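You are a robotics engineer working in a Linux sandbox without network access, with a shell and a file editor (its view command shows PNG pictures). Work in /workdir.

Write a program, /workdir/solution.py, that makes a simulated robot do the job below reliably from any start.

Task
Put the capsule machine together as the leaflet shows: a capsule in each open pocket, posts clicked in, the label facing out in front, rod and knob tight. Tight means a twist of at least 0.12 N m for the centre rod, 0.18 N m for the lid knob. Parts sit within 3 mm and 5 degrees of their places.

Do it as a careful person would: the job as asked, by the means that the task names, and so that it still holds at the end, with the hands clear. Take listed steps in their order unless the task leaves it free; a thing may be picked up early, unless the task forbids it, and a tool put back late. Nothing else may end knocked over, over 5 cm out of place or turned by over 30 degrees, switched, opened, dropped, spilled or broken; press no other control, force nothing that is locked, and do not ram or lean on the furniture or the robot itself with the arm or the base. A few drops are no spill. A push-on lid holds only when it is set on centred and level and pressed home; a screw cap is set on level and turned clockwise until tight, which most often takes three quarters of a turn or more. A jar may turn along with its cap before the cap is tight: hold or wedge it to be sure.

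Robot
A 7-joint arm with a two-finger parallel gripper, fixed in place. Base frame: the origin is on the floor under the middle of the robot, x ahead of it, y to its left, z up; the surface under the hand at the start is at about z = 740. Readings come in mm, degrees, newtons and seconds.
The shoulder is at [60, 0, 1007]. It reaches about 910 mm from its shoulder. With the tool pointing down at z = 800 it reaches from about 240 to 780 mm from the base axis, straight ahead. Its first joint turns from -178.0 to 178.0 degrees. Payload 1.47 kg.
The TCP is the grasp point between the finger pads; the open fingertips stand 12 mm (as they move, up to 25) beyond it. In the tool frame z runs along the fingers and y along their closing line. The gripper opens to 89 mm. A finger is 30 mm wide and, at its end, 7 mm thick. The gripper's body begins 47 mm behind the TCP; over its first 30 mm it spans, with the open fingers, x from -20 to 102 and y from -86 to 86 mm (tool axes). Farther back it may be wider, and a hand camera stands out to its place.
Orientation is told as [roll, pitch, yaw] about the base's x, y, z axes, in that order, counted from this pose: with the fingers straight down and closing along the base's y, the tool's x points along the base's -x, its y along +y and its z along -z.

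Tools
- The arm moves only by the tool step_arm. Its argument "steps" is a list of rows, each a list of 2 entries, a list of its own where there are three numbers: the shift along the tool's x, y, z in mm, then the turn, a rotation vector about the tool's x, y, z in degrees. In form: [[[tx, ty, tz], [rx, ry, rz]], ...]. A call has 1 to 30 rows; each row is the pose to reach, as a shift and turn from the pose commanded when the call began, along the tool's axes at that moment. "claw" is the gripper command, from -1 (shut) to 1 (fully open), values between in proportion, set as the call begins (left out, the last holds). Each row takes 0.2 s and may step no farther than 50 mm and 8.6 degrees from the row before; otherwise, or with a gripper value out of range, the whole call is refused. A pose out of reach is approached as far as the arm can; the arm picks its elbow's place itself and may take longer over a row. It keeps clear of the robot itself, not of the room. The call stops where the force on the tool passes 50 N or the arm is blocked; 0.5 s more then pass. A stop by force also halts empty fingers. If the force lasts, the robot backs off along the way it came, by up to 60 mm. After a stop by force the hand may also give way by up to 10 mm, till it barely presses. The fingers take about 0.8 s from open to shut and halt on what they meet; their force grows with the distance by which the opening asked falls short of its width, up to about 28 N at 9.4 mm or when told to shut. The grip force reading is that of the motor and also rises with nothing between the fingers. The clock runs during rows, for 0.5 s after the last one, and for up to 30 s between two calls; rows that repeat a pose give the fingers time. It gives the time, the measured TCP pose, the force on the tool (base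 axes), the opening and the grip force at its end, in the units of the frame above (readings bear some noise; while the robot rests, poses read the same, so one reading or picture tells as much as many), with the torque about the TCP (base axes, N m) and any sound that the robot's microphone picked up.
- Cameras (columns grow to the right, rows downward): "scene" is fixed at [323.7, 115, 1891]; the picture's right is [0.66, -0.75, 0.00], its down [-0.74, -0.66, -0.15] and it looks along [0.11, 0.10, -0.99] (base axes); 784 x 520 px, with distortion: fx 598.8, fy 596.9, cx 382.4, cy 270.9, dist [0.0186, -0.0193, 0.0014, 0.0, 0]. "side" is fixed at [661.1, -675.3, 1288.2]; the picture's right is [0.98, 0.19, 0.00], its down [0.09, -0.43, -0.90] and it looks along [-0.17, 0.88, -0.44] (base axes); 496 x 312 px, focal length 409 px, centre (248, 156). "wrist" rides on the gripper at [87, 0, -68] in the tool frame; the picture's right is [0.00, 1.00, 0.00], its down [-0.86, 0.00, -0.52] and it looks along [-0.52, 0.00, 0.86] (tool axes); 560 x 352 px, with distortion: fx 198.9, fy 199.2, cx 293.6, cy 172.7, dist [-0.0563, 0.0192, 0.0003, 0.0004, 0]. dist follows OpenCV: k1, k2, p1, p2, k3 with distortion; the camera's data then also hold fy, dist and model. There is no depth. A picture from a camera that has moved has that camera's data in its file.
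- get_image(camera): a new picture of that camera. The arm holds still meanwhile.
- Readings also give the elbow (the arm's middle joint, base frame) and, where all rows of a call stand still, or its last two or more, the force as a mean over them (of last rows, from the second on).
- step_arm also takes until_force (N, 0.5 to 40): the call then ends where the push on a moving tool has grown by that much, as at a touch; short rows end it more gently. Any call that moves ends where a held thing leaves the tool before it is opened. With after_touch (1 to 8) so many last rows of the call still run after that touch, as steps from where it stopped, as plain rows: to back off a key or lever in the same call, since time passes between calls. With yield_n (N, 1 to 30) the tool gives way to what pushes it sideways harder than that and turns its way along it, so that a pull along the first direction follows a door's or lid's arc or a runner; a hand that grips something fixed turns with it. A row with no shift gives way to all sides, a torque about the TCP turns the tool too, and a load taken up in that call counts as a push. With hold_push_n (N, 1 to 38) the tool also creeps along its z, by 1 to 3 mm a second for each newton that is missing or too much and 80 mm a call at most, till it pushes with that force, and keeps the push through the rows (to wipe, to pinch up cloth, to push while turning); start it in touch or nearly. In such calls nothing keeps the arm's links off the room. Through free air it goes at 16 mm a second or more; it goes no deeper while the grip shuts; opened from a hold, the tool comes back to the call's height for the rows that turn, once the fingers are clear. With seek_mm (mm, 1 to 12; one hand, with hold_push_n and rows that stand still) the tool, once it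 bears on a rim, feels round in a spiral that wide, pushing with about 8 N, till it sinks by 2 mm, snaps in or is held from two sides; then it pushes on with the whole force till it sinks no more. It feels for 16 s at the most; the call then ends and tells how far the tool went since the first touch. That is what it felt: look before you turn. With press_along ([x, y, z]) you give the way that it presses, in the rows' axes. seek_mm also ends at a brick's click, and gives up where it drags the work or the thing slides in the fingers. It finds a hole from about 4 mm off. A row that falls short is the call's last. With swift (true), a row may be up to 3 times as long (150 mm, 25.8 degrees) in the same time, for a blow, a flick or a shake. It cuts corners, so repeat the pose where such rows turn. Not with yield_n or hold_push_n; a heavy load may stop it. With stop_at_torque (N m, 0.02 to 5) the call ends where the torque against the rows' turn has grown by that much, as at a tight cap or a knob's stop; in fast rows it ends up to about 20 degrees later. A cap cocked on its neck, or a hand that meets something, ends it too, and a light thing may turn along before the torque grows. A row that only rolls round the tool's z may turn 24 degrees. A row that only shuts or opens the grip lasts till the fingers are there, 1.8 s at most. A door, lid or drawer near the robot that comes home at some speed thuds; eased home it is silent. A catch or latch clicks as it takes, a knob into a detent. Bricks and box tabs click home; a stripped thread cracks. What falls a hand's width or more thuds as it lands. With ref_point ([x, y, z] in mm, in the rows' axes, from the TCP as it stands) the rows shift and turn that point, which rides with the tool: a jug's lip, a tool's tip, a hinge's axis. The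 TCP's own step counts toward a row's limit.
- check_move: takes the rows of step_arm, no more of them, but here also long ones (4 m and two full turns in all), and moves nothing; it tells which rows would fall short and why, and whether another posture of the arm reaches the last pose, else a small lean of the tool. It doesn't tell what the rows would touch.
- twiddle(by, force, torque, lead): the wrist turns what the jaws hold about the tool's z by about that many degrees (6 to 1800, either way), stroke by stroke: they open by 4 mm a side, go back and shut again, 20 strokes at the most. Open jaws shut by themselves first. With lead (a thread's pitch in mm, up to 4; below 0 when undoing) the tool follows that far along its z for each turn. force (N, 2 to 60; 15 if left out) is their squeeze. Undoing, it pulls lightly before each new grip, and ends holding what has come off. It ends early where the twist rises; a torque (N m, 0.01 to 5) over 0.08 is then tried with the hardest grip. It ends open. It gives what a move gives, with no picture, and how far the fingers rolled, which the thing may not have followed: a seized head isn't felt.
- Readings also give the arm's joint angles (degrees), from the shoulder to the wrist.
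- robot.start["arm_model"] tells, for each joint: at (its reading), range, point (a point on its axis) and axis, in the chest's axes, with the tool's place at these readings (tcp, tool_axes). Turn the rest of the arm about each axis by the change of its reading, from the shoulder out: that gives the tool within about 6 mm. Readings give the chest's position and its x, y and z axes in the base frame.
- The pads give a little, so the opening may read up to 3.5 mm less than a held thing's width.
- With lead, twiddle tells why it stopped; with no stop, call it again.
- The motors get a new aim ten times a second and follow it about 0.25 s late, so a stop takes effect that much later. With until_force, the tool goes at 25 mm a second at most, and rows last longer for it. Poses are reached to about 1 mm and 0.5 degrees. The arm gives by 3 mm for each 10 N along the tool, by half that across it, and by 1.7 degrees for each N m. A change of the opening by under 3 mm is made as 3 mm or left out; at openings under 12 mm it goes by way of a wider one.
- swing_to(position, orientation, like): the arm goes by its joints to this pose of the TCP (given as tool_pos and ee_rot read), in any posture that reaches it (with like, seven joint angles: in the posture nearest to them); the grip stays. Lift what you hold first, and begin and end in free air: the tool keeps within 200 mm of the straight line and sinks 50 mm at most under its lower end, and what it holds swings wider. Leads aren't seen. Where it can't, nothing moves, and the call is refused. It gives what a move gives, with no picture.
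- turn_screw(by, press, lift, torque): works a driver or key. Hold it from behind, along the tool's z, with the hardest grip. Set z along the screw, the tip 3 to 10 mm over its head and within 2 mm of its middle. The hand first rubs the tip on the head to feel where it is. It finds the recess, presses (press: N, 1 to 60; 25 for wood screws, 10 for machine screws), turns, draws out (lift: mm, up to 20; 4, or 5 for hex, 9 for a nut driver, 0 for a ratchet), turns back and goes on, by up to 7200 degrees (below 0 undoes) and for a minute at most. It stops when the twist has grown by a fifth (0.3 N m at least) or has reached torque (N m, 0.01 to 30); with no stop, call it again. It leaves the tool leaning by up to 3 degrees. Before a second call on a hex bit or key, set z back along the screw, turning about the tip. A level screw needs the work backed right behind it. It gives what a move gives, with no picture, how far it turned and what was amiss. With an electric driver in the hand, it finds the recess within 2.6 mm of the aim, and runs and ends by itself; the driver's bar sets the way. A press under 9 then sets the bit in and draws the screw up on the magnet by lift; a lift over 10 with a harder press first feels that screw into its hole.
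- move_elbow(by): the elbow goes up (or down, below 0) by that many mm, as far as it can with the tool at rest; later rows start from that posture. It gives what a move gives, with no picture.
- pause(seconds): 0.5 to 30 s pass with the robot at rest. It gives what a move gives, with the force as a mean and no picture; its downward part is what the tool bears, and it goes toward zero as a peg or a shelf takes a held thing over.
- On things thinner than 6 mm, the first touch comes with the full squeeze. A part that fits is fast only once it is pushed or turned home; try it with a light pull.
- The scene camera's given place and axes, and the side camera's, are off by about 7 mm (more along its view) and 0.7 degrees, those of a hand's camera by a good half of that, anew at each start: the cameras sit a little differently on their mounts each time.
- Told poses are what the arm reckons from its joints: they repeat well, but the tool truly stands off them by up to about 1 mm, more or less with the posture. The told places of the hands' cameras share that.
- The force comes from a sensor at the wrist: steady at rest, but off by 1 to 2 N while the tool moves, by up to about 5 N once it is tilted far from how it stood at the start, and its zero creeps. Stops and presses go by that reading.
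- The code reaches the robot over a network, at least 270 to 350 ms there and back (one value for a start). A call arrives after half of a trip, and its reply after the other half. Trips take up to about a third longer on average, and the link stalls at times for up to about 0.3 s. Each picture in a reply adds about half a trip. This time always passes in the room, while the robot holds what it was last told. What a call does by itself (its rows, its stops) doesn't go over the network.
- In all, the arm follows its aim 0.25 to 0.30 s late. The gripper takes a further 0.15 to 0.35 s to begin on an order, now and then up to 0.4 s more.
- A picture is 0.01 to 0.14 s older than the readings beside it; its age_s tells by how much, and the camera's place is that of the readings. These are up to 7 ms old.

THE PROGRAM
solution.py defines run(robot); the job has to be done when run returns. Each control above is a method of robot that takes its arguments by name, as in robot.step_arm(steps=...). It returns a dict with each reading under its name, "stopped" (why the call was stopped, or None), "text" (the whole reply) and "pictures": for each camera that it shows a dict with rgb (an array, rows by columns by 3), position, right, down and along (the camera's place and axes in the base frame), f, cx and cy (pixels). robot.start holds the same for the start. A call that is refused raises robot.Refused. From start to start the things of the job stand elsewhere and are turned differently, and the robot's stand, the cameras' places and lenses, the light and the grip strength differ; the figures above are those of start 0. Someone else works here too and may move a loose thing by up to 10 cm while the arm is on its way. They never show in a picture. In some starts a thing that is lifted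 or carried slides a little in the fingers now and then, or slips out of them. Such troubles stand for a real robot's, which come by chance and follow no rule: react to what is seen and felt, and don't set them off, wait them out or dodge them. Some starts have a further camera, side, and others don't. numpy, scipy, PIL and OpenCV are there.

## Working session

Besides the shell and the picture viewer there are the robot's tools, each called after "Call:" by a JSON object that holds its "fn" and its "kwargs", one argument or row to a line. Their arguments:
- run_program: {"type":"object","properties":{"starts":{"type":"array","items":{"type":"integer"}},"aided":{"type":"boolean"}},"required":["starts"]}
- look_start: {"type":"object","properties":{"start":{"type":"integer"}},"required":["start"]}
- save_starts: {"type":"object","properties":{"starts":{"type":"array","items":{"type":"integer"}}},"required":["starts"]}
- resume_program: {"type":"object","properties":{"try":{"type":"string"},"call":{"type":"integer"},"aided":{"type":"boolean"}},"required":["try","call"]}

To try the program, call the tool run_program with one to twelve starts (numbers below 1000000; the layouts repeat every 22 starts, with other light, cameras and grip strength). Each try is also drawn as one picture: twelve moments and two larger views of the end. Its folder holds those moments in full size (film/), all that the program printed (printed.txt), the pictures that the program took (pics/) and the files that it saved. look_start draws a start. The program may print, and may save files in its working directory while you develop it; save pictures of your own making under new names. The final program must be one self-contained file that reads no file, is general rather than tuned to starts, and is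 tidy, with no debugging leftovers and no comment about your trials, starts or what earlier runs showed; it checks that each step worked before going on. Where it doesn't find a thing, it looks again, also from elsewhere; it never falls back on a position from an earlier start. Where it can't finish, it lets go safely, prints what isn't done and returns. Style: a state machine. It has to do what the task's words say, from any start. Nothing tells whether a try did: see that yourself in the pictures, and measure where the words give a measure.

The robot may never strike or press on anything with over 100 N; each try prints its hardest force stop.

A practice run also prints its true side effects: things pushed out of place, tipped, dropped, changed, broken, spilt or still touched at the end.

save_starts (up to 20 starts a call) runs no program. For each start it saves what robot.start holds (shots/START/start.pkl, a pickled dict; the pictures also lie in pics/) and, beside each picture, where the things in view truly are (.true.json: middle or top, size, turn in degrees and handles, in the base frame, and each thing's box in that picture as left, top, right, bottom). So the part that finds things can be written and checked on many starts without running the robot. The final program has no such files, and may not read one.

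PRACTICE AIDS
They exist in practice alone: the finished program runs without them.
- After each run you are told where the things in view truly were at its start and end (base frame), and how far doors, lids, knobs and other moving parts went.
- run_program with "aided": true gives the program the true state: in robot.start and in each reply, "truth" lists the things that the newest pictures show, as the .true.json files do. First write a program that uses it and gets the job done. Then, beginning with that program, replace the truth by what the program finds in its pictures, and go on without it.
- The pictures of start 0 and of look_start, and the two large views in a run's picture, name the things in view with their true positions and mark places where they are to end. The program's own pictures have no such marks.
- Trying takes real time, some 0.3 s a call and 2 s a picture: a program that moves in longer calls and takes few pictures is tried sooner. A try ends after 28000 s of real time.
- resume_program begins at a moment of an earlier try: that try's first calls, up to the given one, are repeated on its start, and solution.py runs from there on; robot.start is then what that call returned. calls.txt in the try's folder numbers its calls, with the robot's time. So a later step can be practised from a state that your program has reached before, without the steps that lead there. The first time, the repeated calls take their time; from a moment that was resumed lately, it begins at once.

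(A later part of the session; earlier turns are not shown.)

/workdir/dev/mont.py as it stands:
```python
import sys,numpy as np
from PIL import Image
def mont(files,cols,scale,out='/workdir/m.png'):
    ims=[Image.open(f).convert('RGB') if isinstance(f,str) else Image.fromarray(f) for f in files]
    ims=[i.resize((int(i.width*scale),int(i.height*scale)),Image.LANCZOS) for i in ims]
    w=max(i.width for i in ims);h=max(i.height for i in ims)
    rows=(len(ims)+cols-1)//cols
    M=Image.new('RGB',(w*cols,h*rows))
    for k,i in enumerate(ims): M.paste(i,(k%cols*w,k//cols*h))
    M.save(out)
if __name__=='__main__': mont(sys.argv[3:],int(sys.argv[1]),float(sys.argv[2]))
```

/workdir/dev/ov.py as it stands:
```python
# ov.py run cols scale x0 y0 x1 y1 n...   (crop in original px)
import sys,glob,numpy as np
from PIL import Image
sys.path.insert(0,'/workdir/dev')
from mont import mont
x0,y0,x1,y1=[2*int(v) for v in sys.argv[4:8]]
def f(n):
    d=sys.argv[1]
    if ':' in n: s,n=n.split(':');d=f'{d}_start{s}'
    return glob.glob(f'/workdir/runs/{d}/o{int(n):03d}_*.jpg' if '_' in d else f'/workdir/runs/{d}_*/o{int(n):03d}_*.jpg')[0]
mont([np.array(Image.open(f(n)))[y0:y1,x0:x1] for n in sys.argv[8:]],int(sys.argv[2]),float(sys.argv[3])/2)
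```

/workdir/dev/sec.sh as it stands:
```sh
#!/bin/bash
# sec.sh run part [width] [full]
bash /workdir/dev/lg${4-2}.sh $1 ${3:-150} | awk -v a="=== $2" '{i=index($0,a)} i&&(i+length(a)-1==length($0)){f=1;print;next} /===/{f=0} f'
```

Call:
{"fn": "run_program", "kwargs": {
  "starts": [36,39,41,42,43,44,47,55,60,62,71,78],
  "aided": true
}}

```text
start 36: the program ran to its end; ended at 3223 s after 1409 calls; force stops 6, the hardest at 74 N; side effects: toy rest was pushed out of place; toy board is still touched; picture: runs/030_start36/film.png
truly, at the start (base frame, mm): machine body middle [449.0, -233.0, 790.0], turned -84.0 degrees; coin drawer middle [287.0, -181.0, 777.0], turned 178.0 degrees; coin mechanism middle [381.0, -400.0, 769.0], turned 99.0 degrees; deck plate middle [537.0, -36.0, 754.0], turned -96.0 degrees; capsule wheel middle [388.0, -37.0, 755.0], turned -103.0 degrees; brush plate middle [645.0, -392.0, 755.0], turned -79.0 degrees; toy capsule middle [253.0, -466.0, 756.0], turned -93.0 degrees; toy capsule middle [271.0, -539.0, 756.0], turned -121.0 degrees; toy capsule middle [466.0, -580.0, 756.0], turned 85.0 degrees; plain pane middle [467.0, 229.0, 797.0], turned -7.0 degrees; plain pane middle [462.0, 192.0, 797.0], turned -7.0 degrees; plain pane middle [457.0, 154.0, 797.0], turned -7.0 degrees; front pane middle [452.0, 116.0, 797.0], turned -7.0 degrees; machine lid middle [608.0, -546.0, 753.0], turned 177.0 degrees; corner post middle [347.0, 240.0, 806.0], turned -97.0 degrees; corner post middle [340.0, 186.0, 806.0], turned -97.0 degrees
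truly, at the end (base frame, mm): machine body middle [290.0, -415.0, 790.0], turned -44.0 degrees; coin drawer middle [258.0, -399.0, 787.0], turned 136.0 degrees; coin mechanism middle [216.0, -448.0, 811.0], turned -44.0 degrees; deck plate middle [293.0, -413.0, 848.0], turned -44.0 degrees; capsule wheel middle [293.0, -413.0, 854.0], turned -45.0 degrees; brush plate middle [320.0, -439.0, 858.0], turned -44.0 degrees; toy capsule middle [268.0, -389.0, 855.0], turned -48.0 degrees; toy capsule middle [318.0, -389.0, 855.0], turned 4.0 degrees; toy capsule middle [269.0, -440.0, 855.0], turned 153.0 degrees; plain pane middle [272.0, 104.0, 797.0], turned -42.0 degrees; plain pane middle [308.0, -93.0, 741.0], turned -110.0 degrees; plain pane middle [202.0, 29.0, 797.0], turned -42.0 degrees; front pane middle [540.0, -186.0, 741.0], turned -49.0 degrees; machine lid middle [356.0, -475.0, 859.0], turned 136.0 degrees; corner post middle [392.0, -412.0, 884.0], turned -134.0 degrees; corner post middle [293.0, -513.0, 884.0], turned -134.0 degrees
ked like it is something else
plain pane 1: the machine is not where it was
plain pane 1: it was put down for a new grip
plain pane 1: the machine is not where it was
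plain pane 1: it slipped out of the fingers
plain pane 1: what looked like it is something else
plain pane 1: what looked like it is something else
plain pane 1: the arm was stopped as it came down: 
plain pane 1: the arm was stopped as it came down: 
plain pane 1: the arm was stopped on its way: stopped in row 2: the force on the tool passed its limit at 72 N
plain pane 1: what looked like it is something else
plain pane 1: the arm was stopped as it came down: 
plain pane 2: the arm was stopped as it rose: 
plain pane 2: the machine is not where it was
plain pane 2: it does not go in
plain pane 2: it does not go in
plain pane 2: it was put down for a new grip
plain pane 2: it slipped out of the fingers
plain pane 2: it lies flat and was slid along
plain pane 2: it lies flat and was slid along
plain pane 2: it lies flat and was slid along
plain pane 2: it lies flat and was slid along
plain pane 2: it lies flat and was slid along
plain pane 3: the rack is not where it was
plain pane 3: what looked like it is something else
plain pane 3: the arm was stopped as it came down: stopped in row 3: the force on the tool passed its limit at
plain pane 3: the arm was stopped as it came down: 
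plain pane 3: the arm was stopped as it rose: 
plain pane 3: the arm was stopped as it came down: stopped in row 3: the force on the tool passed its limit at
plain pane 3: the arm was stopped as it came down: 
plain pane 3: the arm was stopped as it rose: 
plain pane 3: the arm was stopped as it came down: stopped in row 3: the force on the tool passed its limit at
plain pane 3: the arm was stopped as it came down: 
plain pane 3: the arm was stopped as it rose: 
lid: it meets nothing where its seat should be
lid: it meets nothing where its seat should be
lid: the arm was stopped as it came down: 
lid: the arm was stopped as it rose: 
lid: the arm was stopped as it rose: 
lid: the arm was stopped as it came down: 
lid: it meets nothing where its seat should be
lid: it meets nothing where its seat should be
lid: the arm was stopped as it came down: stopped in row 10: the force on the tool passed its limit at 56 N (t
lid: the arm was stopped on its way: stopped in row 2: the arm was blocked; the commanded pose is now the meas
lid: it slipped out of the fingers
Not done: lid, lid knob
END calls 1409 clock 3223 cpu 430

start 39: the program ran to its end; ended at 2143 s after 901 calls; force stops 1, the hardest at 53 N; side effects: none; picture: runs/030_start39/film.png
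truly, at the start (base frame, mm): machine body middle [491.0, -165.0, 790.0], turned -71.0 degrees; coin drawer middle [453.0, -368.0, 777.0], turned 8.0 degrees; coin mechanism middle [331.0, -186.0, 769.0], turned 47.0 degrees; deck plate middle [608.0, 55.0, 754.0], turned -92.0 degrees; capsule wheel middle [374.0, 49.0, 755.0], turned -116.0 degrees; brush plate middle [660.0, -175.0, 755.0], turned -7.0 degrees; toy capsule middle [372.0, -367.0, 756.0], turned -84.0 degrees; toy capsule middle [424.0, -528.0, 756.0], turned -53.0 degrees; toy capsule middle [321.0, -438.0, 756.0], turned -105.0 degrees; plain pane middle [593.0, 282.0, 797.0], turned 1.0 degrees; plain pane middle [594.0, 244.0, 797.0], turned 1.0 degrees; plain pane middle [594.0, 206.0, 797.0], turned 1.0 degrees; front pane middle [595.0, 168.0, 797.0], turned 1.0 degrees; machine lid middle [720.0, -501.0, 753.0], turned -158.0 degrees; corner post middle [473.0, 276.0, 806.0], turned -89.0 degrees; corner post middle [474.0, 221.0, 806.0], turned -89.0 degrees
truly, at the end (base frame, mm): machine body middle [492.0, -165.0, 790.0], turned -71.0 degrees; coin drawer middle [473.0, -138.0, 788.0], turned -72.0 degrees; coin mechanism middle [410.0, -161.0, 811.0], turned -72.0 degrees; deck plate middle [494.0, -164.0, 848.0], turned -72.0 degrees; capsule wheel middle [494.0, -164.0, 854.0], turned -71.0 degrees; brush plate middle [505.0, -200.0, 858.0], turned -72.0 degrees; toy capsule middle [529.0, -152.0, 855.0], turned -24.0 degrees; toy capsule middle [460.0, -176.0, 855.0], turned -4.0 degrees; toy capsule middle [483.0, -129.0, 855.0], turned -116.0 degrees; plain pane middle [472.0, -97.0, 889.0], turned 19.0 degrees; plain pane middle [614.0, 179.0, 814.0], turned -86.0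 degrees; plain pane middle [517.0, -232.0, 889.0], turned 19.0 degrees; front pane middle [427.0, -187.0, 889.0], turned -71.0 degrees; machine lid middle [495.0, -164.0, 946.0], turned -72.0 degrees; corner post middle [584.0, -209.0, 884.0], turned -71.0 degrees; corner post middle [449.0, -254.0, 884.0], turned 18.0 degrees
centre rod: tight at 0.17 N m
post 2: it slipped out of the fingers
post 2: it slipped out of the fingers
post 2: it was slid into the open
post 2: it does not show in its place
plain pane 2: it slipped out of the fingers
plain pane 2: it lies flat and was slid along
plain pane 2: it lies flat and was slid along
plain pane 2: it does not go in
plain pane 2: it does not go in
plain pane 2: the arm was stopped as it came down: 
plain pane 2: the arm was stopped as it came down: 
plain pane 2: the arm was stopped as it rose: 
plain pane 2: there is no way to grip it
plain pane 2: what looked like it is something else
plain pane 2: what looked like it is something else
lid knob: tight at 0.32 N m
The capsule machine is assembled.
END calls 901 clock 2142 cpu 183

start 41: the program ran to its end; ended at 2325 s after 967 calls; force stops 0; side effects: none; picture: runs/030_start41/film.png
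truly, at the start (base frame, mm): machine body middle [558.0, 334.0, 790.0], turned -45.0 degrees; coin drawer middle [767.0, -140.0, 777.0], turned -144.0 degrees; coin mechanism middle [577.0, 132.0, 769.0], turned -48.0 degrees; deck plate middle [464.0, 524.0, 754.0], turned 37.0 degrees; capsule wheel middle [357.0, 382.0, 755.0], turned -41.0 degrees; brush plate middle [675.0, 230.0, 766.0], turned -88.0 degrees; toy capsule middle [549.0, 26.0, 756.0], turned -142.0 degrees; toy capsule middle [718.0, -63.0, 756.0], turned -36.0 degrees; toy capsule middle [681.0, 65.0, 756.0], turned -43.0 degrees; plain pane middle [303.0, 672.0, 797.0], turned 44.0 degrees; plain pane middle [329.0, 645.0, 797.0], turned 44.0 degrees; plain pane middle [356.0, 618.0, 797.0], turned 44.0 degrees; front pane middle [383.0, 590.0, 797.0], turned 44.0 degrees; machine lid middle [805.0, 146.0, 753.0], turned 136.0 degrees; corner post middle [220.0, 585.0, 806.0], turned -46.0 degrees; corner post middle [259.0, 545.0, 806.0], turned -46.0 degrees
truly, at the end (base frame, mm): machine body middle [558.0, 334.0, 790.0], turned -45.0 degrees; coin drawer middle [529.0, 349.0, 788.0], turned -45.0 degrees; coin mechanism middle [483.0, 301.0, 811.0], turned -45.0 degrees; deck plate middle [560.0, 335.0, 848.0], turned -45.0 degrees; capsule wheel middle [560.0, 335.0, 854.0], turned -45.0 degrees; brush plate middle [588.0, 308.0, 858.0], turned -45.0 degrees; toy capsule middle [535.0, 311.0, 855.0], turned -113.0 degrees; toy capsule middle [585.0, 361.0, 855.0], turned 37.0 degrees; toy capsule middle [536.0, 361.0, 855.0], turned -89.0 degrees; plain pane middle [509.0, 385.0, 889.0], turned 45.0 degrees; plain pane middle [610.0, 386.0, 889.0], turned -45.0 degrees; plain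 pane middle [611.0, 286.0, 889.0], turned 45.0 degrees; front pane middle [510.0, 286.0, 890.0], turned -45.0 degrees; machine lid middle [560.0, 336.0, 946.0], turned 135.0 degrees; corner post middle [660.0, 336.0, 884.0], turned -45.0 degrees; corner post middle [560.0, 235.0, 884.0], turned -45.0 degrees
coin mechanism: it slipped out of the fingers
coin mechanism: it was put down for a new grip
coin mechanism: it was put down for a new grip
coin mechanism: it is not where it was seen
coin mechanism: it was put down for a new grip
centre rod: tight at 0.22 N m
post 1: it does not go in
post 1: it does not show in its place
post 1: it does not show in its place
lid knob: it slipped out of the fingers
lid knob: what looked like it is something else
lid knob: what looked like it is something else
lid knob: what looked like it is something else
lid knob: what looked like it is something else
lid knob: what looked like it is something else
lid knob: what looked like it is something else
lid knob: what looked like it is something else
lid knob: what looked like it is something else
lid knob: it does not show anywhere
lid knob: what looked like it is something else
The capsule machine is assembled.
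END calls 967 clock 2325 cpu 415

start 42: the program ran to its end; ended at 1510 s after 609 calls; force stops 0; side effects: none; picture: runs/030_start42/film.png
truly, at the start (base frame, mm): machine body middle [550.0, -193.0, 790.0], turned -94.0 degrees; coin drawer middle [430.0, -402.0, 777.0], turned 1.0 degrees; coin mechanism middle [320.0, -286.0, 769.0], turned 129.0 degrees; deck plate middle [580.0, -2.0, 754.0], turned -104.0 degrees; capsule wheel middle [371.0, -59.0, 755.0], turned 165.0 degrees; brush plate middle [533.0, -324.0, 758.0], turned 83.0 degrees; toy capsule middle [329.0, -530.0, 756.0], turned 39.0 degrees; toy capsule middle [316.0, -591.0, 756.0], turned -113.0 degrees; toy capsule middle [509.0, -495.0, 756.0], turned -85.0 degrees; plain pane middle [560.0, 235.0, 797.0], turned 0.0 degrees; plain pane middle [561.0, 197.0, 797.0], turned 0.0 degrees; plain pane middle [561.0, 159.0, 797.0], turned 0.0 degrees; front pane middle [561.0, 121.0, 797.0], turned 0.0 degrees; machine lid middle [703.0, -537.0, 753.0], turned -45.0 degrees; corner post middle [440.0, 230.0, 806.0], turned -90.0 degrees; corner post middle [441.0, 175.0, 806.0], turned -90.0 degrees
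truly, at the end (base frame, mm): machine body middle [550.0, -193.0, 790.0], turned -94.0 degrees; coin drawer middle [543.0, -160.0, 788.0], turned -94.0 degrees; coin mechanism middle [476.0, -158.0, 811.0], turned -94.0 degrees; deck plate middle [553.0, -193.0, 848.0], turned -94.0 degrees; capsule wheel middle [553.0, -192.0, 854.0], turned 176.0 degrees; brush plate middle [550.0, -230.0, 858.0], turned -94.0 degrees; toy capsule middle [556.0, -158.0, 855.0], turned 5.0 degrees; toy capsule middle [518.0, -191.0, 855.0], turned -86.0 degrees; toy capsule middle [590.0, -196.0, 855.0], turned -29.0 degrees; plain pane middle [556.0, -122.0, 889.0], turned -4.0 degrees; plain pane middle [624.0, -198.0, 889.0], turned -94.0 degrees; plain pane middle [548.0, -263.0, 889.0], turned -4.0 degrees; front pane middle [482.0, -188.0, 890.0], turned -94.0 degrees; machine lid middle [553.0, -193.0, 946.0], turned -94.0 degrees; corner post middle [619.0, -268.0, 884.0], turned -93.0 degrees; corner post middle [477.0, -259.0, 884.0], turned 86.0 degrees
deck plate: it does not go in
centre rod: tight at 0.19 N m
post 2: it slipped out of the fingers
post 2: it does not show in its place
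lid knob: tight at 0.27 N m
The capsule machine is assembled.
END calls 609 clock 1510 cpu 83

start 43: the program ran to its end; ended at 2137 s after 817 calls; force stops 0; side effects: none; picture: runs/030_start43/film.png
truly, at the start (base frame, mm): machine body middle [543.0, -178.0, 790.0], turned -77.0 degrees; coin drawer middle [342.0, -259.0, 777.0], turned 79.0 degrees; coin mechanism middle [319.0, -132.0, 769.0], turned -108.0 degrees; deck plate middle [544.0, 14.0, 754.0], turned 22.0 degrees; capsule wheel middle [316.0, 13.0, 755.0], turned -69.0 degrees; brush plate middle [538.0, -338.0, 767.0], turned -76.0 degrees; toy capsule middle [356.0, -401.0, 756.0], turned -66.0 degrees; toy capsule middle [308.0, -556.0, 756.0], turned -109.0 degrees; toy capsule middle [401.0, -521.0, 756.0], turned -39.0 degrees; plain pane middle [556.0, 248.0, 797.0], turned -3.0 degrees; plain pane middle [554.0, 210.0, 797.0], turned -3.0 degrees; plain pane middle [552.0, 172.0, 797.0], turned -3.0 degrees; front pane middle [550.0, 134.0, 797.0], turned -3.0 degrees; machine lid middle [662.0, -524.0, 753.0], turned -137.0 degrees; corner post middle [436.0, 249.0, 806.0], turned -93.0 degrees; corner post middle [433.0, 194.0, 806.0], turned -93.0 degrees
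truly, at the end (base frame, mm): machine body middle [543.0, -178.0, 790.0], turned -77.0 degrees; coin drawer middle [527.0, -150.0, 788.0], turned 103.0 degrees; coin mechanism middle [463.0, -165.0, 811.0], turned -77.0 degrees; deck plate middle [546.0, -177.0, 848.0], turned -77.0 degrees; capsule wheel middle [545.0, -177.0, 854.0], turned -77.0 degrees; brush plate middle [555.0, -214.0, 858.0], turned -77.0 degrees; toy capsule middle [511.0, -185.0, 855.0], turned -31.0 degrees; toy capsule middle [537.0, -142.0, 855.0], turned -125.0 degrees; toy capsule middle [446.0, -499.0, 755.0], turned 80.0 degrees; plain pane middle [531.0, -108.0, 889.0], turned 13.0 degrees; plain pane middle [615.0, -162.0, 889.0], turned -77.0 degrees; plain pane middle [563.0, -246.0, 889.0], turned 14.0 degrees; front pane middle [477.0, -194.0, 889.0], turned -77.0 degrees; machine lid middle [547.0, -177.0, 946.0], turned -77.0 degrees; corner post middle [631.0, -230.0, 884.0], turned -77.0 degrees; corner post middle [493.0, -262.0, 884.0], turned -77.0 degrees
capsule 1: it slipped out of the fingers
capsule 1: it was put down for a new grip
capsule 1: it was put down for a new grip
capsule 1: it was put down for a new grip
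capsule 1: it was put down for a new grip
capsule 1: it was put down for a new grip
capsule 1: it was put down for a new grip
capsule 1: it was put down for a new grip
capsule 1: it was put down for a new grip
capsule 1: it was put down for a new grip
capsule 1: it was put down for a new grip
centre rod: tight at 0.19 N m
lid knob: tight at 0.28 N m
The capsule machine is assembled.
END calls 817 clock 2137 cpu 381

start 44: the program ran to its end; ended at 1371 s after 569 calls; force stops 0; side effects: none; picture: runs/030_start44/film.png
truly, at the start (base frame, mm): machine body middle [489.0, 265.0, 790.0], turned -46.0 degrees; coin drawer middle [418.0, 113.0, 777.0], turned -134.0 degrees; coin mechanism middle [554.0, 130.0, 769.0], turned 107.0 degrees; deck plate middle [431.0, 445.0, 754.0], turned 127.0 degrees; capsule wheel middle [272.0, 309.0, 755.0], turned 154.0 degrees; brush plate middle [670.0, 223.0, 761.0], turned 80.0 degrees; toy capsule middle [510.0, 22.0, 756.0], turned -26.0 degrees; toy capsule middle [765.0, -35.0, 756.0], turned -6.0 degrees; toy capsule middle [615.0, -36.0, 756.0], turned -30.0 degrees; plain pane middle [273.0, 640.0, 797.0], turned 40.0 degrees; plain pane middle [297.0, 611.0, 797.0], turned 40.0 degrees; plain pane middle [322.0, 581.0, 797.0], turned 40.0 degrees; front pane middle [346.0, 552.0, 797.0], turned 40.0 degrees; machine lid middle [862.0, 98.0, 753.0], turned -176.0 degrees; corner post middle [184.0, 559.0, 806.0], turned -50.0 degrees; corner post middle [219.0, 517.0, 806.0], turned -50.0 degrees
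truly, at the end (base frame, mm): machine body middle [489.0, 265.0, 790.0], turned -46.0 degrees; coin drawer middle [461.0, 282.0, 788.0], turned 133.0 degrees; coin mechanism middle [414.0, 235.0, 811.0], turned -47.0 degrees; deck plate middle [492.0, 267.0, 848.0], turned -46.0 degrees; capsule wheel middle [492.0, 267.0, 854.0], turned 133.0 degrees; brush plate middle [518.0, 240.0, 858.0], turned -46.0 degrees; toy capsule middle [469.0, 292.0, 855.0], turned -76.0 degrees; toy capsule middle [519.0, 290.0, 855.0], turned -120.0 degrees; toy capsule middle [466.0, 241.0, 855.0], turned -8.0 degrees; plain pane middle [442.0, 319.0, 889.0], turned 43.0 degrees; plain pane middle [542.0, 316.0, 889.0], turned -46.0 degrees; plain pane middle [541.0, 216.0, 889.0], turned 44.0 degrees; front pane middle [440.0, 218.0, 889.0], turned -46.0 degrees; machine lid middle [492.0, 268.0, 946.0], turned 134.0 degrees; corner post middle [592.0, 265.0, 884.0], turned -46.0 degrees; corner post middle [489.0, 167.0, 884.0], turned -46.0 degrees
centre rod: tight at 0.21 N m
lid knob: tight at 0.29 N m
The capsule machine is assembled.
END calls 569 clock 1371 cpu 53

start 47: the program ran to its end; ended at 1381 s after 594 calls; force stops 0; side effects: none; picture: runs/030_start47/film.png
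truly, at the start (base frame, mm): machine body middle [493.0, 281.0, 790.0], turned -45.0 degrees; coin drawer middle [596.0, 131.0, 777.0], turned -124.0 degrees; coin mechanism middle [444.0, 112.0, 769.0], turned 21.0 degrees; deck plate middle [332.0, 402.0, 754.0], turned -31.0 degrees; capsule wheel middle [350.0, 192.0, 755.0], turned 53.0 degrees; brush plate middle [712.0, 301.0, 758.0], turned -163.0 degrees; toy capsule middle [602.0, -66.0, 756.0], turned -71.0 degrees; toy capsule middle [784.0, -12.0, 756.0], turned 16.0 degrees; toy capsule middle [690.0, -18.0, 756.0], turned 37.0 degrees; plain pane middle [238.0, 626.0, 797.0], turned 43.0 degrees; plain pane middle [264.0, 598.0, 797.0], turned 43.0 degrees; plain pane middle [290.0, 571.0, 797.0], turned 43.0 degrees; front pane middle [316.0, 543.0, 797.0], turned 43.0 degrees; machine lid middle [831.0, 169.0, 753.0], turned -128.0 degrees; corner post middle [154.0, 541.0, 806.0], turned -47.0 degrees; corner post middle [191.0, 501.0, 806.0], turned -47.0 degrees
truly, at the end (base frame, mm): machine body middle [493.0, 281.0, 790.0], turned -45.0 degrees; coin drawer middle [464.0, 297.0, 788.0], turned 135.0 degrees; coin mechanism middle [419.0, 249.0, 811.0], turned -45.0 degrees; deck plate middle [495.0, 283.0, 848.0], turned -45.0 degrees; capsule wheel middle [495.0, 283.0, 854.0], turned -135.0 degrees; brush plate middle [522.0, 256.0, 858.0], turned -45.0 degrees; toy capsule middle [470.0, 308.0, 855.0], turned -116.0 degrees; toy capsule middle [521.0, 309.0, 855.0], turned 61.0 degrees; toy capsule middle [471.0, 257.0, 855.0], turned 67.0 degrees; plain pane middle [445.0, 333.0, 889.0], turned 45.0 degrees; plain pane middle [545.0, 334.0, 890.0], turned -45.0 degrees; plain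 pane middle [546.0, 233.0, 889.0], turned 45.0 degrees; front pane middle [445.0, 233.0, 889.0], turned -45.0 degrees; machine lid middle [496.0, 283.0, 946.0], turned -46.0 degrees; corner post middle [595.0, 283.0, 884.0], turned -45.0 degrees; corner post middle [495.0, 183.0, 884.0], turned -45.0 degrees
deck plate: it does not go in
centre rod: tight at 0.33 N m
lid knob: the fingers shut to 0.0 mm instead of 28 mm
lid knob: tight at 0.30 N m
The capsule machine is assembled.
END calls 594 clock 1380 cpu 76

start 55: the program ran to its end; ended at 768 s after 376 calls; force stops 0; side effects: toy rod on the floor; picture: runs/030_start55/film.png
truly, at the start (base frame, mm): machine body middle [548.0, 325.0, 790.0], turned -139.0 degrees; coin drawer middle [784.0, 290.0, 777.0], turned 46.0 degrees; coin mechanism middle [474.0, 171.0, 769.0], turned 30.0 degrees; deck plate middle [499.0, 536.0, 754.0], turned -46.0 degrees; capsule wheel middle [385.0, 228.0, 755.0], turned -134.0 degrees; brush plate middle [547.0, 100.0, 755.0], turned -51.0 degrees; toy capsule middle [651.0, 89.0, 756.0], turned -48.0 degrees; toy capsule middle [729.0, 128.0, 756.0], turned -7.0 degrees; toy capsule middle [613.0, -20.0, 756.0], turned -48.0 degrees; plain pane middle [219.0, 628.0, 797.0], turned 60.0 degrees; plain pane middle [252.0, 609.0, 797.0], turned 60.0 degrees; plain pane middle [284.0, 590.0, 797.0], turned 60.0 degrees; front pane middle [317.0, 570.0, 797.0], turned 60.0 degrees; machine lid middle [911.0, 143.0, 753.0], turned -39.0 degrees; corner post middle [162.0, 522.0, 806.0], turned -30.0 degrees; corner post middle [209.0, 494.0, 806.0], turned -30.0 degrees
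truly, at the end (base frame, mm): machine body middle [548.0, 325.0, 790.0], turned -139.0 degrees; coin drawer middle [566.0, 353.0, 788.0], turned 41.0 degrees; coin mechanism middle [521.0, 402.0, 811.0], turned -139.0 degrees; deck plate middle [549.0, 321.0, 848.0], turned -139.0 degrees; capsule wheel middle [550.0, 322.0, 854.0], turned -49.0 degrees; brush plate middle [521.0, 296.0, 858.0], turned -139.0 degrees; toy capsule middle [576.0, 346.0, 855.0], turned -23.0 degrees; toy capsule middle [573.0, 295.0, 855.0], turned -41.0 degrees; toy capsule middle [525.0, 350.0, 855.0], turned 68.0 degrees; plain pane middle [219.0, 628.0, 797.0], turned 60.0 degrees; plain pane middle [252.0, 609.0, 797.0], turned 60.0 degrees; plain pane middle [284.0, 590.0, 797.0], turned 60.0 degrees; front pane middle [317.0, 570.0, 797.0], turned 60.0 degrees; machine lid middle [911.0, 143.0, 753.0], turned -39.0 degrees; corner post middle [162.0, 522.0, 806.0], turned -30.0 degrees; corner post middle [209.0, 494.0, 806.0], turned -30.0 degrees
centre rod: it is not in its place
centre rod: it is not in its place
centre rod: it is not in its place
centre rod: it is not in its place
centre rod: it is not in its place
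centre rod: it is not in its place
centre rod: it is not in its place
centre rod: it is not in its place
centre rod: it is not in its place
centre rod: it is not in its place
centre rod: it is not in its place
Not done: centre rod, post 1, post 2, post 3, post 4, front pane, plain pane 1, plain pane 2, plain pane 3, li
END calls 376 clock 768 cpu 45

start 60: the program ran to its end; ended at 2408 s after 964 calls; force stops 0; side effects: none; picture: runs/030_start60/film.png
truly, at the start (base frame, mm): machine body middle [506.0, 198.0, 790.0], turned -37.0 degrees; coin drawer middle [626.0, 91.0, 777.0], turned -54.0 degrees; coin mechanism middle [528.0, 29.0, 769.0], turned -121.0 degrees; deck plate middle [521.0, 454.0, 754.0], turned 58.0 degrees; capsule wheel middle [379.0, 331.0, 755.0], turned -54.0 degrees; brush plate middle [661.0, 317.0, 755.0], turned 51.0 degrees; toy capsule middle [652.0, -46.0, 756.0], turned -73.0 degrees; toy capsule middle [689.0, -96.0, 756.0], turned -67.0 degrees; toy capsule middle [716.0, 13.0, 756.0], turned -70.0 degrees; plain pane middle [326.0, 614.0, 797.0], turned 52.0 degrees; plain pane middle [356.0, 591.0, 797.0], turned 52.0 degrees; plain pane middle [386.0, 567.0, 797.0], turned 52.0 degrees; front pane middle [415.0, 543.0, 797.0], turned 52.0 degrees; machine lid middle [875.0, 82.0, 753.0], turned 163.0 degrees; corner post middle [255.0, 517.0, 806.0], turned -38.0 degrees; corner post middle [298.0, 483.0, 806.0], turned -38.0 degrees
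truly, at the end (base frame, mm): machine body middle [506.0, 198.0, 790.0], turned -37.0 degrees; coin drawer middle [475.0, 210.0, 788.0], turned -36.0 degrees; coin mechanism middle [436.0, 156.0, 811.0], turned -38.0 degrees; deck plate middle [508.0, 199.0, 848.0], turned -38.0 degrees; brush plate middle [538.0, 176.0, 858.0], turned -38.0 degrees; toy capsule middle [528.0, 228.0, 855.0], turned -7.0 degrees; toy capsule middle [484.0, 171.0, 855.0], turned -29.0 degrees; toy capsule middle [478.0, 222.0, 855.0], turned -110.0 degrees; plain pane middle [452.0, 243.0, 889.0], turned 53.0 degrees; plain pane middle [551.0, 255.0, 889.0], turned -37.0 degrees; plain pane middle [565.0, 157.0, 889.0], turned 53.0 degrees; front pane middle [464.0, 143.0, 889.0], turned -37.0 degrees; machine lid middle [508.0, 201.0, 946.0], turned 143.0 degrees; corner post middle [607.0, 214.0, 884.0], turned -37.0 degrees; corner post middle [470.0, 303.0, 749.0], turned -31.0 degrees; corner post middle [494.0, 299.0, 884.0], turned -37.0 degrees
deck plate: it slipped out of the fingers
deck plate: it does not go in
centre rod: tight at 0.16 N m
post 2: it slipped out of the fingers
post 2: there is no way to grip it
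post 2: there is no way to grip it
post 2: there is no way to grip it
post 2: there is no way to grip it
post 2: there is no way to grip it
post 2: there is no way to grip it
post 2: there is no way to grip it
post 2: there is no way to grip it
post 2: there is no way to grip it
post 2: there is no way to grip it
front pane: it slipped out of the fingers
front pane: it lies flat and was slid along
front pane: it lies flat and was slid along
front pane: it lies flat and was slid along
lid knob: tight at 0.26 N m
The capsule machine is assembled.
END calls 964 clock 2408 cpu 227

start 62: the program ran to its end; ended at 1885 s after 801 calls; force stops 0; side effects: none; picture: runs/030_start62/film.png
truly, at the start (base frame, mm): machine body middle [564.0, 348.0, 790.0], turned -39.0 degrees; coin drawer middle [482.0, 199.0, 777.0], turned 17.0 degrees; coin mechanism middle [640.0, 129.0, 769.0], turned -22.0 degrees; deck plate middle [490.0, 525.0, 754.0], turned -47.0 degrees; capsule wheel middle [384.0, 416.0, 755.0], turned -50.0 degrees; brush plate middle [772.0, 200.0, 755.0], turned -66.0 degrees; toy capsule middle [609.0, 54.0, 756.0], turned -33.0 degrees; toy capsule middle [705.0, 27.0, 756.0], turned -36.0 degrees; toy capsule middle [737.0, 89.0, 756.0], turned 135.0 degrees; plain pane middle [301.0, 658.0, 797.0], turned 31.0 degrees; plain pane middle [320.0, 625.0, 797.0], turned 31.0 degrees; plain pane middle [340.0, 592.0, 797.0], turned 31.0 degrees; front pane middle [359.0, 560.0, 797.0], turned 31.0 degrees; machine lid middle [921.0, 116.0, 753.0], turned 136.0 degrees; corner post middle [200.0, 593.0, 806.0], turned -59.0 degrees; corner post middle [228.0, 545.0, 806.0], turned -59.0 degrees
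truly, at the end (base frame, mm): machine body middle [564.0, 348.0, 790.0], turned -39.0 degrees; coin drawer middle [534.0, 360.0, 788.0], turned -38.0 degrees; coin mechanism middle [493.0, 307.0, 811.0], turned -39.0 degrees; deck plate middle [565.0, 349.0, 848.0], turned -39.0 degrees; capsule wheel middle [566.0, 349.0, 854.0], turned -39.0 degrees; brush plate middle [595.0, 326.0, 858.0], turned -39.0 degrees; toy capsule middle [544.0, 323.0, 855.0], turned 3.0 degrees; toy capsule middle [588.0, 378.0, 855.0], turned 31.0 degrees; plain pane middle [510.0, 395.0, 889.0], turned 51.0 degrees; plain pane middle [609.0, 405.0, 889.0], turned -39.0 degrees; plain pane middle [620.0, 305.0, 889.0], turned 52.0 degrees; front pane middle [520.0, 294.0, 889.0], turned -39.0 degrees; machine lid middle [921.0, 116.0, 753.0], turned 136.0 degrees; corner post middle [665.0, 361.0, 884.0], turned -129.0 degrees; corner post middle [435.0, 366.0, 749.0], turned -2.0 degrees; corner post middle [554.0, 449.0, 884.0], turned -38.0 degrees
brush plate: it slipped out of the fingers
centre rod: tight at 0.18 N m
post 2: it slipped out of the fingers
post 2: there is no way to grip it
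post 2: there is no way to grip it
post 2: there is no way to grip it
post 2: there is no way to grip it
post 2: there is no way to grip it
post 2: there is no way to grip it
post 2: there is no way to grip it
post 2: there is no way to grip it
post 2: there is no way to grip it
post 2: there is no way to grip it
post 4: it slipped out of the fingers
lid: there is no way to grip it
lid: there is no way to grip it
lid: there is no way to grip it
lid: there is no way to grip it
lid: there is no way to grip it
lid: there is no way to grip it
lid: there is no way to grip it
lid: there is no way to grip it
lid: there is no way to grip it
lid: there is no way to grip it
lid: there is no way to grip it
Not done: lid, lid knob
END calls 801 clock 1885 cpu 273

start 71: the program ran to its end; ended at 1375 s after 580 calls; force stops 0; side effects: none; picture: runs/030_start71/film.png
truly, at the start (base frame, mm): machine body middle [491.0, -182.0, 790.0], turned -5.0 degrees; coin drawer middle [357.0, -321.0, 777.0], turned -103.0 degrees; coin mechanism middle [357.0, -602.0, 769.0], turned 159.0 degrees; deck plate middle [419.0, 13.0, 754.0], turned 120.0 degrees; capsule wheel middle [318.0, -154.0, 755.0], turned 6.0 degrees; brush plate middle [477.0, -343.0, 760.0], turned -118.0 degrees; toy capsule middle [324.0, -471.0, 756.0], turned -71.0 degrees; toy capsule middle [295.0, -406.0, 756.0], turned -75.0 degrees; toy capsule middle [393.0, -459.0, 756.0], turned -100.0 degrees; plain pane middle [563.0, 286.0, 797.0], turned 7.0 degrees; plain pane middle [567.0, 248.0, 797.0], turned 7.0 degrees; plain pane middle [572.0, 211.0, 797.0], turned 7.0 degrees; front pane middle [577.0, 173.0, 797.0], turned 7.0 degrees; machine lid middle [547.0,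 -518.0, 753.0], turned -17.0 degrees; corner post middle [444.0, 267.0, 806.0], turned -83.0 degrees; corner post middle [451.0, 212.0, 806.0], turned -83.0 degrees
truly, at the end (base frame, mm): machine body middle [491.0, -182.0, 790.0], turned -5.0 degrees; coin drawer middle [458.0, -189.0, 788.0], turned -5.0 degrees; coin mechanism middle [455.0, -255.0, 811.0], turned -5.0 degrees; deck plate middle [492.0, -179.0, 848.0], turned -5.0 degrees; capsule wheel middle [492.0, -179.0, 854.0], turned 86.0 degrees; brush plate middle [530.0, -182.0, 858.0], turned -5.0 degrees; toy capsule middle [494.0, -144.0, 855.0], turned -76.0 degrees; toy capsule middle [489.0, -216.0, 855.0], turned -125.0 degrees; toy capsule middle [456.0, -177.0, 855.0], turned -44.0 degrees; plain pane middle [421.0, -173.0, 889.0], turned -94.0 degrees; plain pane middle [497.0, -109.0, 890.0], turned -5.0 degrees; plain pane middle [563.0, -185.0, 889.0], turned -95.0 degrees; front pane middle [486.0, -250.0, 889.0], turned -5.0 degrees; machine lid middle [492.0, -180.0, 946.0], turned -5.0 degrees; corner post middle [568.0, -115.0, 884.0], turned -95.0 degrees; corner post middle [556.0, -256.0, 884.0], turned -95.0 degrees
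centre rod: tight at 0.20 N m
post 1: it slipped out of the fingers
lid knob: tight at 0.29 N m
The capsule machine is assembled.
END calls 580 clock 1374 cpu 63

start 78: the program ran to its end; ended at 1663 s after 692 calls; force stops 0; side effects: none; picture: runs/030_start78/film.png
truly, at the start (base frame, mm): machine body middle [503.0, 262.0, 790.0], turned -47.0 degrees; coin drawer middle [665.0, 338.0, 777.0], turned -43.0 degrees; coin mechanism middle [564.0, 106.0, 769.0], turned -124.0 degrees; deck plate middle [466.0, 475.0, 754.0], turned -122.0 degrees; capsule wheel middle [310.0, 345.0, 755.0], turned 113.0 degrees; brush plate middle [390.0, 134.0, 755.0], turned 51.0 degrees; toy capsule middle [605.0, -24.0, 756.0], turned -42.0 degrees; toy capsule middle [636.0, -124.0, 756.0], turned -69.0 degrees; toy capsule middle [681.0, -27.0, 756.0], turned -73.0 degrees; plain pane middle [273.0, 649.0, 797.0], turned 35.0 degrees; plain pane middle [295.0, 618.0, 797.0], turned 35.0 degrees; plain pane middle [317.0, 587.0, 797.0], turned 35.0 degrees; front pane middle [338.0, 555.0, 797.0], turned 35.0 degrees; machine lid middle [845.0, 90.0, 753.0], turned 57.0 degrees; corner post middle [177.0, 577.0, 806.0], turned -55.0 degrees; corner post middle [209.0, 532.0, 806.0], turned -55.0 degrees
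truly, at the end (base frame, mm): machine body middle [503.0, 262.0, 790.0], turned -47.0 degrees; coin drawer middle [475.0, 278.0, 788.0], turned -46.0 degrees; coin mechanism middle [427.0, 232.0, 811.0], turned -47.0 degrees; capsule wheel middle [505.0, 264.0, 854.0], turned 133.0 degrees; brush plate middle [531.0, 236.0, 858.0], turned -47.0 degrees; toy capsule middle [480.0, 240.0, 855.0], turned -15.0 degrees; toy capsule middle [531.0, 288.0, 855.0], turned 9.0 degrees; toy capsule middle [480.0, 291.0, 855.0], turned -120.0 degrees; plain pane middle [457.0, 316.0, 889.0], turned 43.0 degrees; plain pane middle [557.0, 312.0, 889.0], turned -47.0 degrees; plain pane middle [554.0, 212.0, 890.0], turned 43.0 degrees; front pane middle [454.0, 215.0, 889.0], turned -47.0 degrees; machine lid middle [506.0, 264.0, 946.0], turned 133.0 degrees; corner post middle [606.0, 261.0, 884.0], turned -47.0 degrees; corner post middle [502.0, 163.0, 884.0], turned -46.0 degrees; corner post middle [508.0, 364.0, 884.0], turned -136.0 degrees
centre rod: tight at 0.36 N m
plain pane 1: it slipped out of the fingers
plain pane 1: it lies flat and was slid along
plain pane 1: it lies flat and was slid along
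plain pane 1: it lies flat and was slid along
plain pane 1: it lies flat and was slid along
lid knob: the fingers shut to 0.0 mm instead of 28 mm
lid knob: tight at 0.34 N m
The capsule machine is assembled.
END calls 692 clock 1663 cpu 104
```

```bash
cd /workdir; grep -v "^[0-9]*@" runs/030_start36/log.txt | head -24 | cut -c1-140; grep -n "===\|passed its limit" runs/030_start36/log.txt | cut -c1-110 | tail -16
```

```text
coin drawer: it meets nothing where its seat should be
centre rod: it slipped out of the fingers
centre rod: what looked like it is something else
centre rod: what looked like it is something else
centre rod: what looked like it is something else
centre rod: what looked like it is something else
centre rod: tight at 0.18 N m
front pane: it slipped out of the fingers
front pane: it lies flat and was slid along
front pane: it lies flat and was slid along
front pane: it lies flat and was slid along
front pane: it was slid into the open
front pane: it lies flat and was slid along
front pane: it was slid into the open
front pane: it lies flat and was slid along
front pane: the machine is not where it was
front pane: it slipped out of the fingers
front pane: what looked like it is something else
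plain pane 1: the machine is not where it was
plain pane 1: it was put down for a new grip
plain pane 1: the machine is not where it was
plain pane 1: it slipped out of the fingers
plain pane 1: what looked like it is something else
plain pane 1: what looked like it is something else
192:442@1115 === front pane
272:694@1685 === plain pane 1
312:824@2002   ! step_arm stops so far: 1, the hardest at 72 N | stopped in row 2: the force on the tool passe
314:plain pane 1: the arm was stopped on its way: stopped in row 2: the force on the tool passed its limit at 
326:860@2088 === plain pane 2
464:1206@2782 === plain pane 3
476:1254@2905   ! step_arm stops so far: 2, the hardest at 72 N | stopped in row 3: the force on the tool pass
478:plain pane 3: the arm was stopped as it came down: stopped in row 3: the force on the tool passed its limi
486:1277@2948   ! step_arm stops so far: 3, the hardest at 74 N | stopped in row 3: the force on the tool pass
488:plain pane 3: the arm was stopped as it came down: stopped in row 3: the force on the tool passed its limi
495:1300@2990   ! step_arm stops so far: 4, the hardest at 74 N | stopped in row 3: the force on the tool pass
497:plain pane 3: the arm was stopped as it came down: stopped in row 3: the force on the tool passed its limi
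504:1310@3008 === lid
546:1401@3206   ! step_arm stops so far: 5, the hardest at 74 N | stopped in row 10: the force on the tool pas
548:lid: the arm was stopped as it came down: stopped in row 10: the force on the tool passed its limit at 56 
549:1402@3208   ! step_arm stops so far: 6, the hardest at 74 N | stopped in row 4: the force on the tool pass
```

```bash
cd /workdir && bash dev/sec.sh 030_start55 "centre rod" 170 | head -32
```

```text
159@327 === centre rod
159@327 plan grip [0 0 156.8 / 0 0 0] pinch [ . 11.] 
163@335 close q .81 change [.2 .4 0 / 0 0 0] at [239.4 442.5 748 / 0 0 -105.2]
167@343 grip w 7.2 F [.4, -.3, .1] miss [.1 .  .2]
172@352 inhand q .24 [.3 .3 .2 / 0 0 0] slid q .57 [0 -.3 -5.1 / -.1 -3.6 0] w 7.2
175@361 sunk [-2.6 .2 31.6 / 0 .8 0] F [.2, -.3, -.1]
176@363   ! step_arm heard: thud
177@364   ! step_arm heard: thud, thud
179@367 placed q .51 [.2 -.5 2.1 / 0 0 0]
182@376 top -10.1 F [.5, -.1, -.1] lean 1
centre rod: it is not in its place
197@402 placed q .51 [.4 -.7 6.3 / 0 0 0]
201@414 top -9.6 F [.1, -.3, 0] lean 0
centre rod: it is not in its place
216@441 placed q .50 [-.8 .4 0 / 0 0 0]
220@453 top -9 F [.1, -.3, .1] lean 0
centre rod: it is not in its place
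235@480 placed q .48 [1.4 -.6 6.3 / 0 0 0]
239@492 top -9.5 F [.3, -.3, .3] lean 0
centre rod: it is not in its place
254@519 placed q .49 [.1 -.7 6.3 / 0 0 0]
258@531 top -9.3 F [.3, -.5, 0] lean 0
centre rod: it is not in its place
273@557 placed q .56 [-.9 .3 0 / 0 0 0]
277@569 top -9.6 F [.3, -.4, .1] lean 0
centre rod: it is not in its place
292@594 placed q .55 [1.3 -1.1 6.3 / 0 0 0]
296@608 top -9.7 F [.1, -.6, -.1] lean 0
centre rod: it is not in its place
311@633 placed q .53 [-.9 -1.2 4.2 / 0 0 0]
315@645 top -9.6 F [.2, -.4, -.1] lean 0
centre rod: it is not in its place
```

```bash
cd /workdir && sed -n 192,271p runs/030_start36/log.txt | grep -v "SETBACK\|confirm\|^front" | sed 's/ M \[.*//; s/\.[0-9]\b//g' | cut -c1-110; grep -E "^(17[2-8]) " runs/030_start55/trace.txt | sed 's/ q \[[^]]*\]//' | cut -c1-260;  python3 dev/ov.py 030_start55 2 1.5 140 60 440 352 172 179
```

```text
442@1115 === front pane
442@1115 plan grip [0 -0 99 / 0 -0 180] pinch [ 0. 13.] 
446@1122 body q 0.83 rack [-0 0 0 / 0 0 0]
446@1122 close q 0.79 change [-0 -0 0 / 0 -0 -0] at [452 121 748 / 5 0 -7]
450@1130 grip w 2 F [-2, -2, 0] miss [-0.  -0  0]
453@1138   ! step_arm heard: thud | stopped in row 13: the held thing left the tool; the commanded pose is now
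472@1168 search 0.24 0.99 [347 -52 743 / 89 0 3]
484@1200 slide 58 of 58 opening 88 to [599 -17 742 / 88 0 -90]
490@1224 slid [1 0] F [-3, -1, 7]
491@1228 slid [2 0] F [0, -0, 5]
492@1232 slid [2 0] F [-2, 1, 6]
493@1236 slid [3 0] F [-1, -2, 6]
494@1238 slid [2 0] F [-2, 0, 6]
509@1263 search 0.98 [598 -13 743 / 89 -0 -89]
509@1263 slide 31 of 58 opening 88 to [324 -108 743 / 90 -0 -89]
514@1287 slid [2 0] F [1, -0, 6]
515@1291 slid [0 0] F [1, 0, 6]
516@1293 slid [3 0] F [0, 1, 4]
536@1328 search 0.86 [321 -104 744 / 90 2 -88]
536@1328 slide 28 of 28 opening 88 to [287 -347 744 / 90 2 -88]
542@1348 slid [5 2] F [-4, 11, 7]
543@1352 slid [4 2. ] F [-5, -2, 3]
544@1353 slid [1 0] F [0, -0, 3]
553@1366 stock brush stand 0.18 [582 -399 740 / 0 0 29] q [(0.89), (0.26)]
553@1366 stock lid knob 0.30 [309 -470 740 / 0 0 -0] q [(0), (0.52), (0.47)]
561@1384 search 0.40 0.97 [202 -306 742 / 90 -0 92]
561@1384 slide 7 of 7 opening 0 to [358 -342 742 / 90 0 -87]
566@1409 slid [1 0] F [-4, 1, 5]
574@1421 stock lid knob 0.08 [300 -449 740 / 0 0 0] q [(0.57), (0.54), (0.42)]
584@1440 search 0.94 [354 -340 743 / 89 -0 -87]
584@1440 slide 8 of 8 opening 88 to [287 -347 743 / 89 0 -87]
588@1455 slid [3 0. ] F [1, -0, 5]
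604@1485 search 0.95 [298 -345 743 / 90 0 -87]
604@1485 slide 7 of 7 opening 0 to [344 -293 743 / 90 0 -87]
609@1501 slid [2 0] F [-1, -1, 3]
618@1516 stock machine body 0.05 [567 -484 740 / 0 0 84] q [(0.21)]
628@1536 search 0.95 [345 -295 743 / 89 -0 -88]
628@1536 slide 10 of 10 opening 88 to [287 -347 743 / 90 -0 -88]
633@1552 slid [1 0] F [1, -0, 5]
649@1579 search 0.95 [289 -346 743 / 90 0 -88]
649@1579 plan grip [0 -0 99 / 0 -0 180] pinch [ 0. 13.] 
655@1598 raised F [-1, -0, -0]
656@1600 grip w 3 F [-0, -0, 1] miss [0 0 0]
661@1611 inhand q -0.00 [-0 0 -0 / -0 0 0] slid q -0.17 [-0 -0 -10 / -0 0 0] w 2
661@1611 body q 0.18 machine body [0 0 0 / 0 0 -0]
663@1616   ! step_arm heard: thud | stopped in row 10: the held thing left the tool; the commanded pose is now
672@1629 stock machine body 0.07 [577 -486 740 / 0 0 -2] q [(0.23)]
682@1647 search 0.26 0.35 0.56 [503 -460 801 / 13 -72 -106]
694@1685 SKIPPED front pane
173 step_arm {'steps': (3, [[-0.637, -0.558, -2.064], [-0.07, 3.616, -0.017]])} -> t 354.3 [547.8, 323.9, 1044.1] [-0.1, 3.5, -153.8] F [0.1, -0.4, -1.5] M [0.05, 0.02, 0.0] w 7.2 
174 step_arm {'steps': (30, [[-5.045, -0.099, 79.841], [0.0, -0.0, 0.0]]), 'until_force': 4} -> t 358.6 [548.3, 323.4, 1010.6] [-0.1, 3.4, -153.8] F [0.4, -0.2, -0.9] M [0.03, 0.06, 0.01] w 7.2 stopped in row 17: TOUCH
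175 step_arm {'steps': (16, [[-3.155, -0.183, 46.395], [-0.17, 0.216, -0.018]]), 'until_force': 11} -> t 360.6 [548.2, 323.5, 1004.6] [0.1, 4.4, -153.8] F [0.2, -0.3, -0.1] M [0.1, -0.01, 0.01] w 7.2 stopped in row 6: TOUCH
176 step_arm {'steps': (1, [[0.0, 0.0, 0.0], [0.0, -0.0, -0.0]]), 'claw': -0.6734234234234234} -> t 362.6 [547.5, 323.5, 1004.7] [0.3, 3.8, -153.8] F [0.2, -0.5, -0.2] M [0.07, 0.03, 0.01] w 14.8 mean force: [0.16, -0.48, -0.27] | heard: thud
177 step_arm {'steps': (5, [[1.534, 0.035, -67.941], [0.0, -0.0, 0.0]])} -> t 364.4 [544.7, 321.9, 1071.5] [0.3, 3.7, -153.8] F [0.3, 0.0, -0.1] M [0.01, 0.03, 0.01] w 14.8 heard: thud, thud
178 step_arm {'steps': (1, [[0.0, 0.0, 0.0], [0.0, -0.0, -0.0]]), 'claw': 1.0} -> t 366.7 [544.6, 321.9, 1071.8] [0.3, 3.8, -153.8] F [0.0, -0.2, 0.3] M [0.03, 0.0, 0.01] w 88.8 mean force: [0.06, -0.15, 0.17]
```

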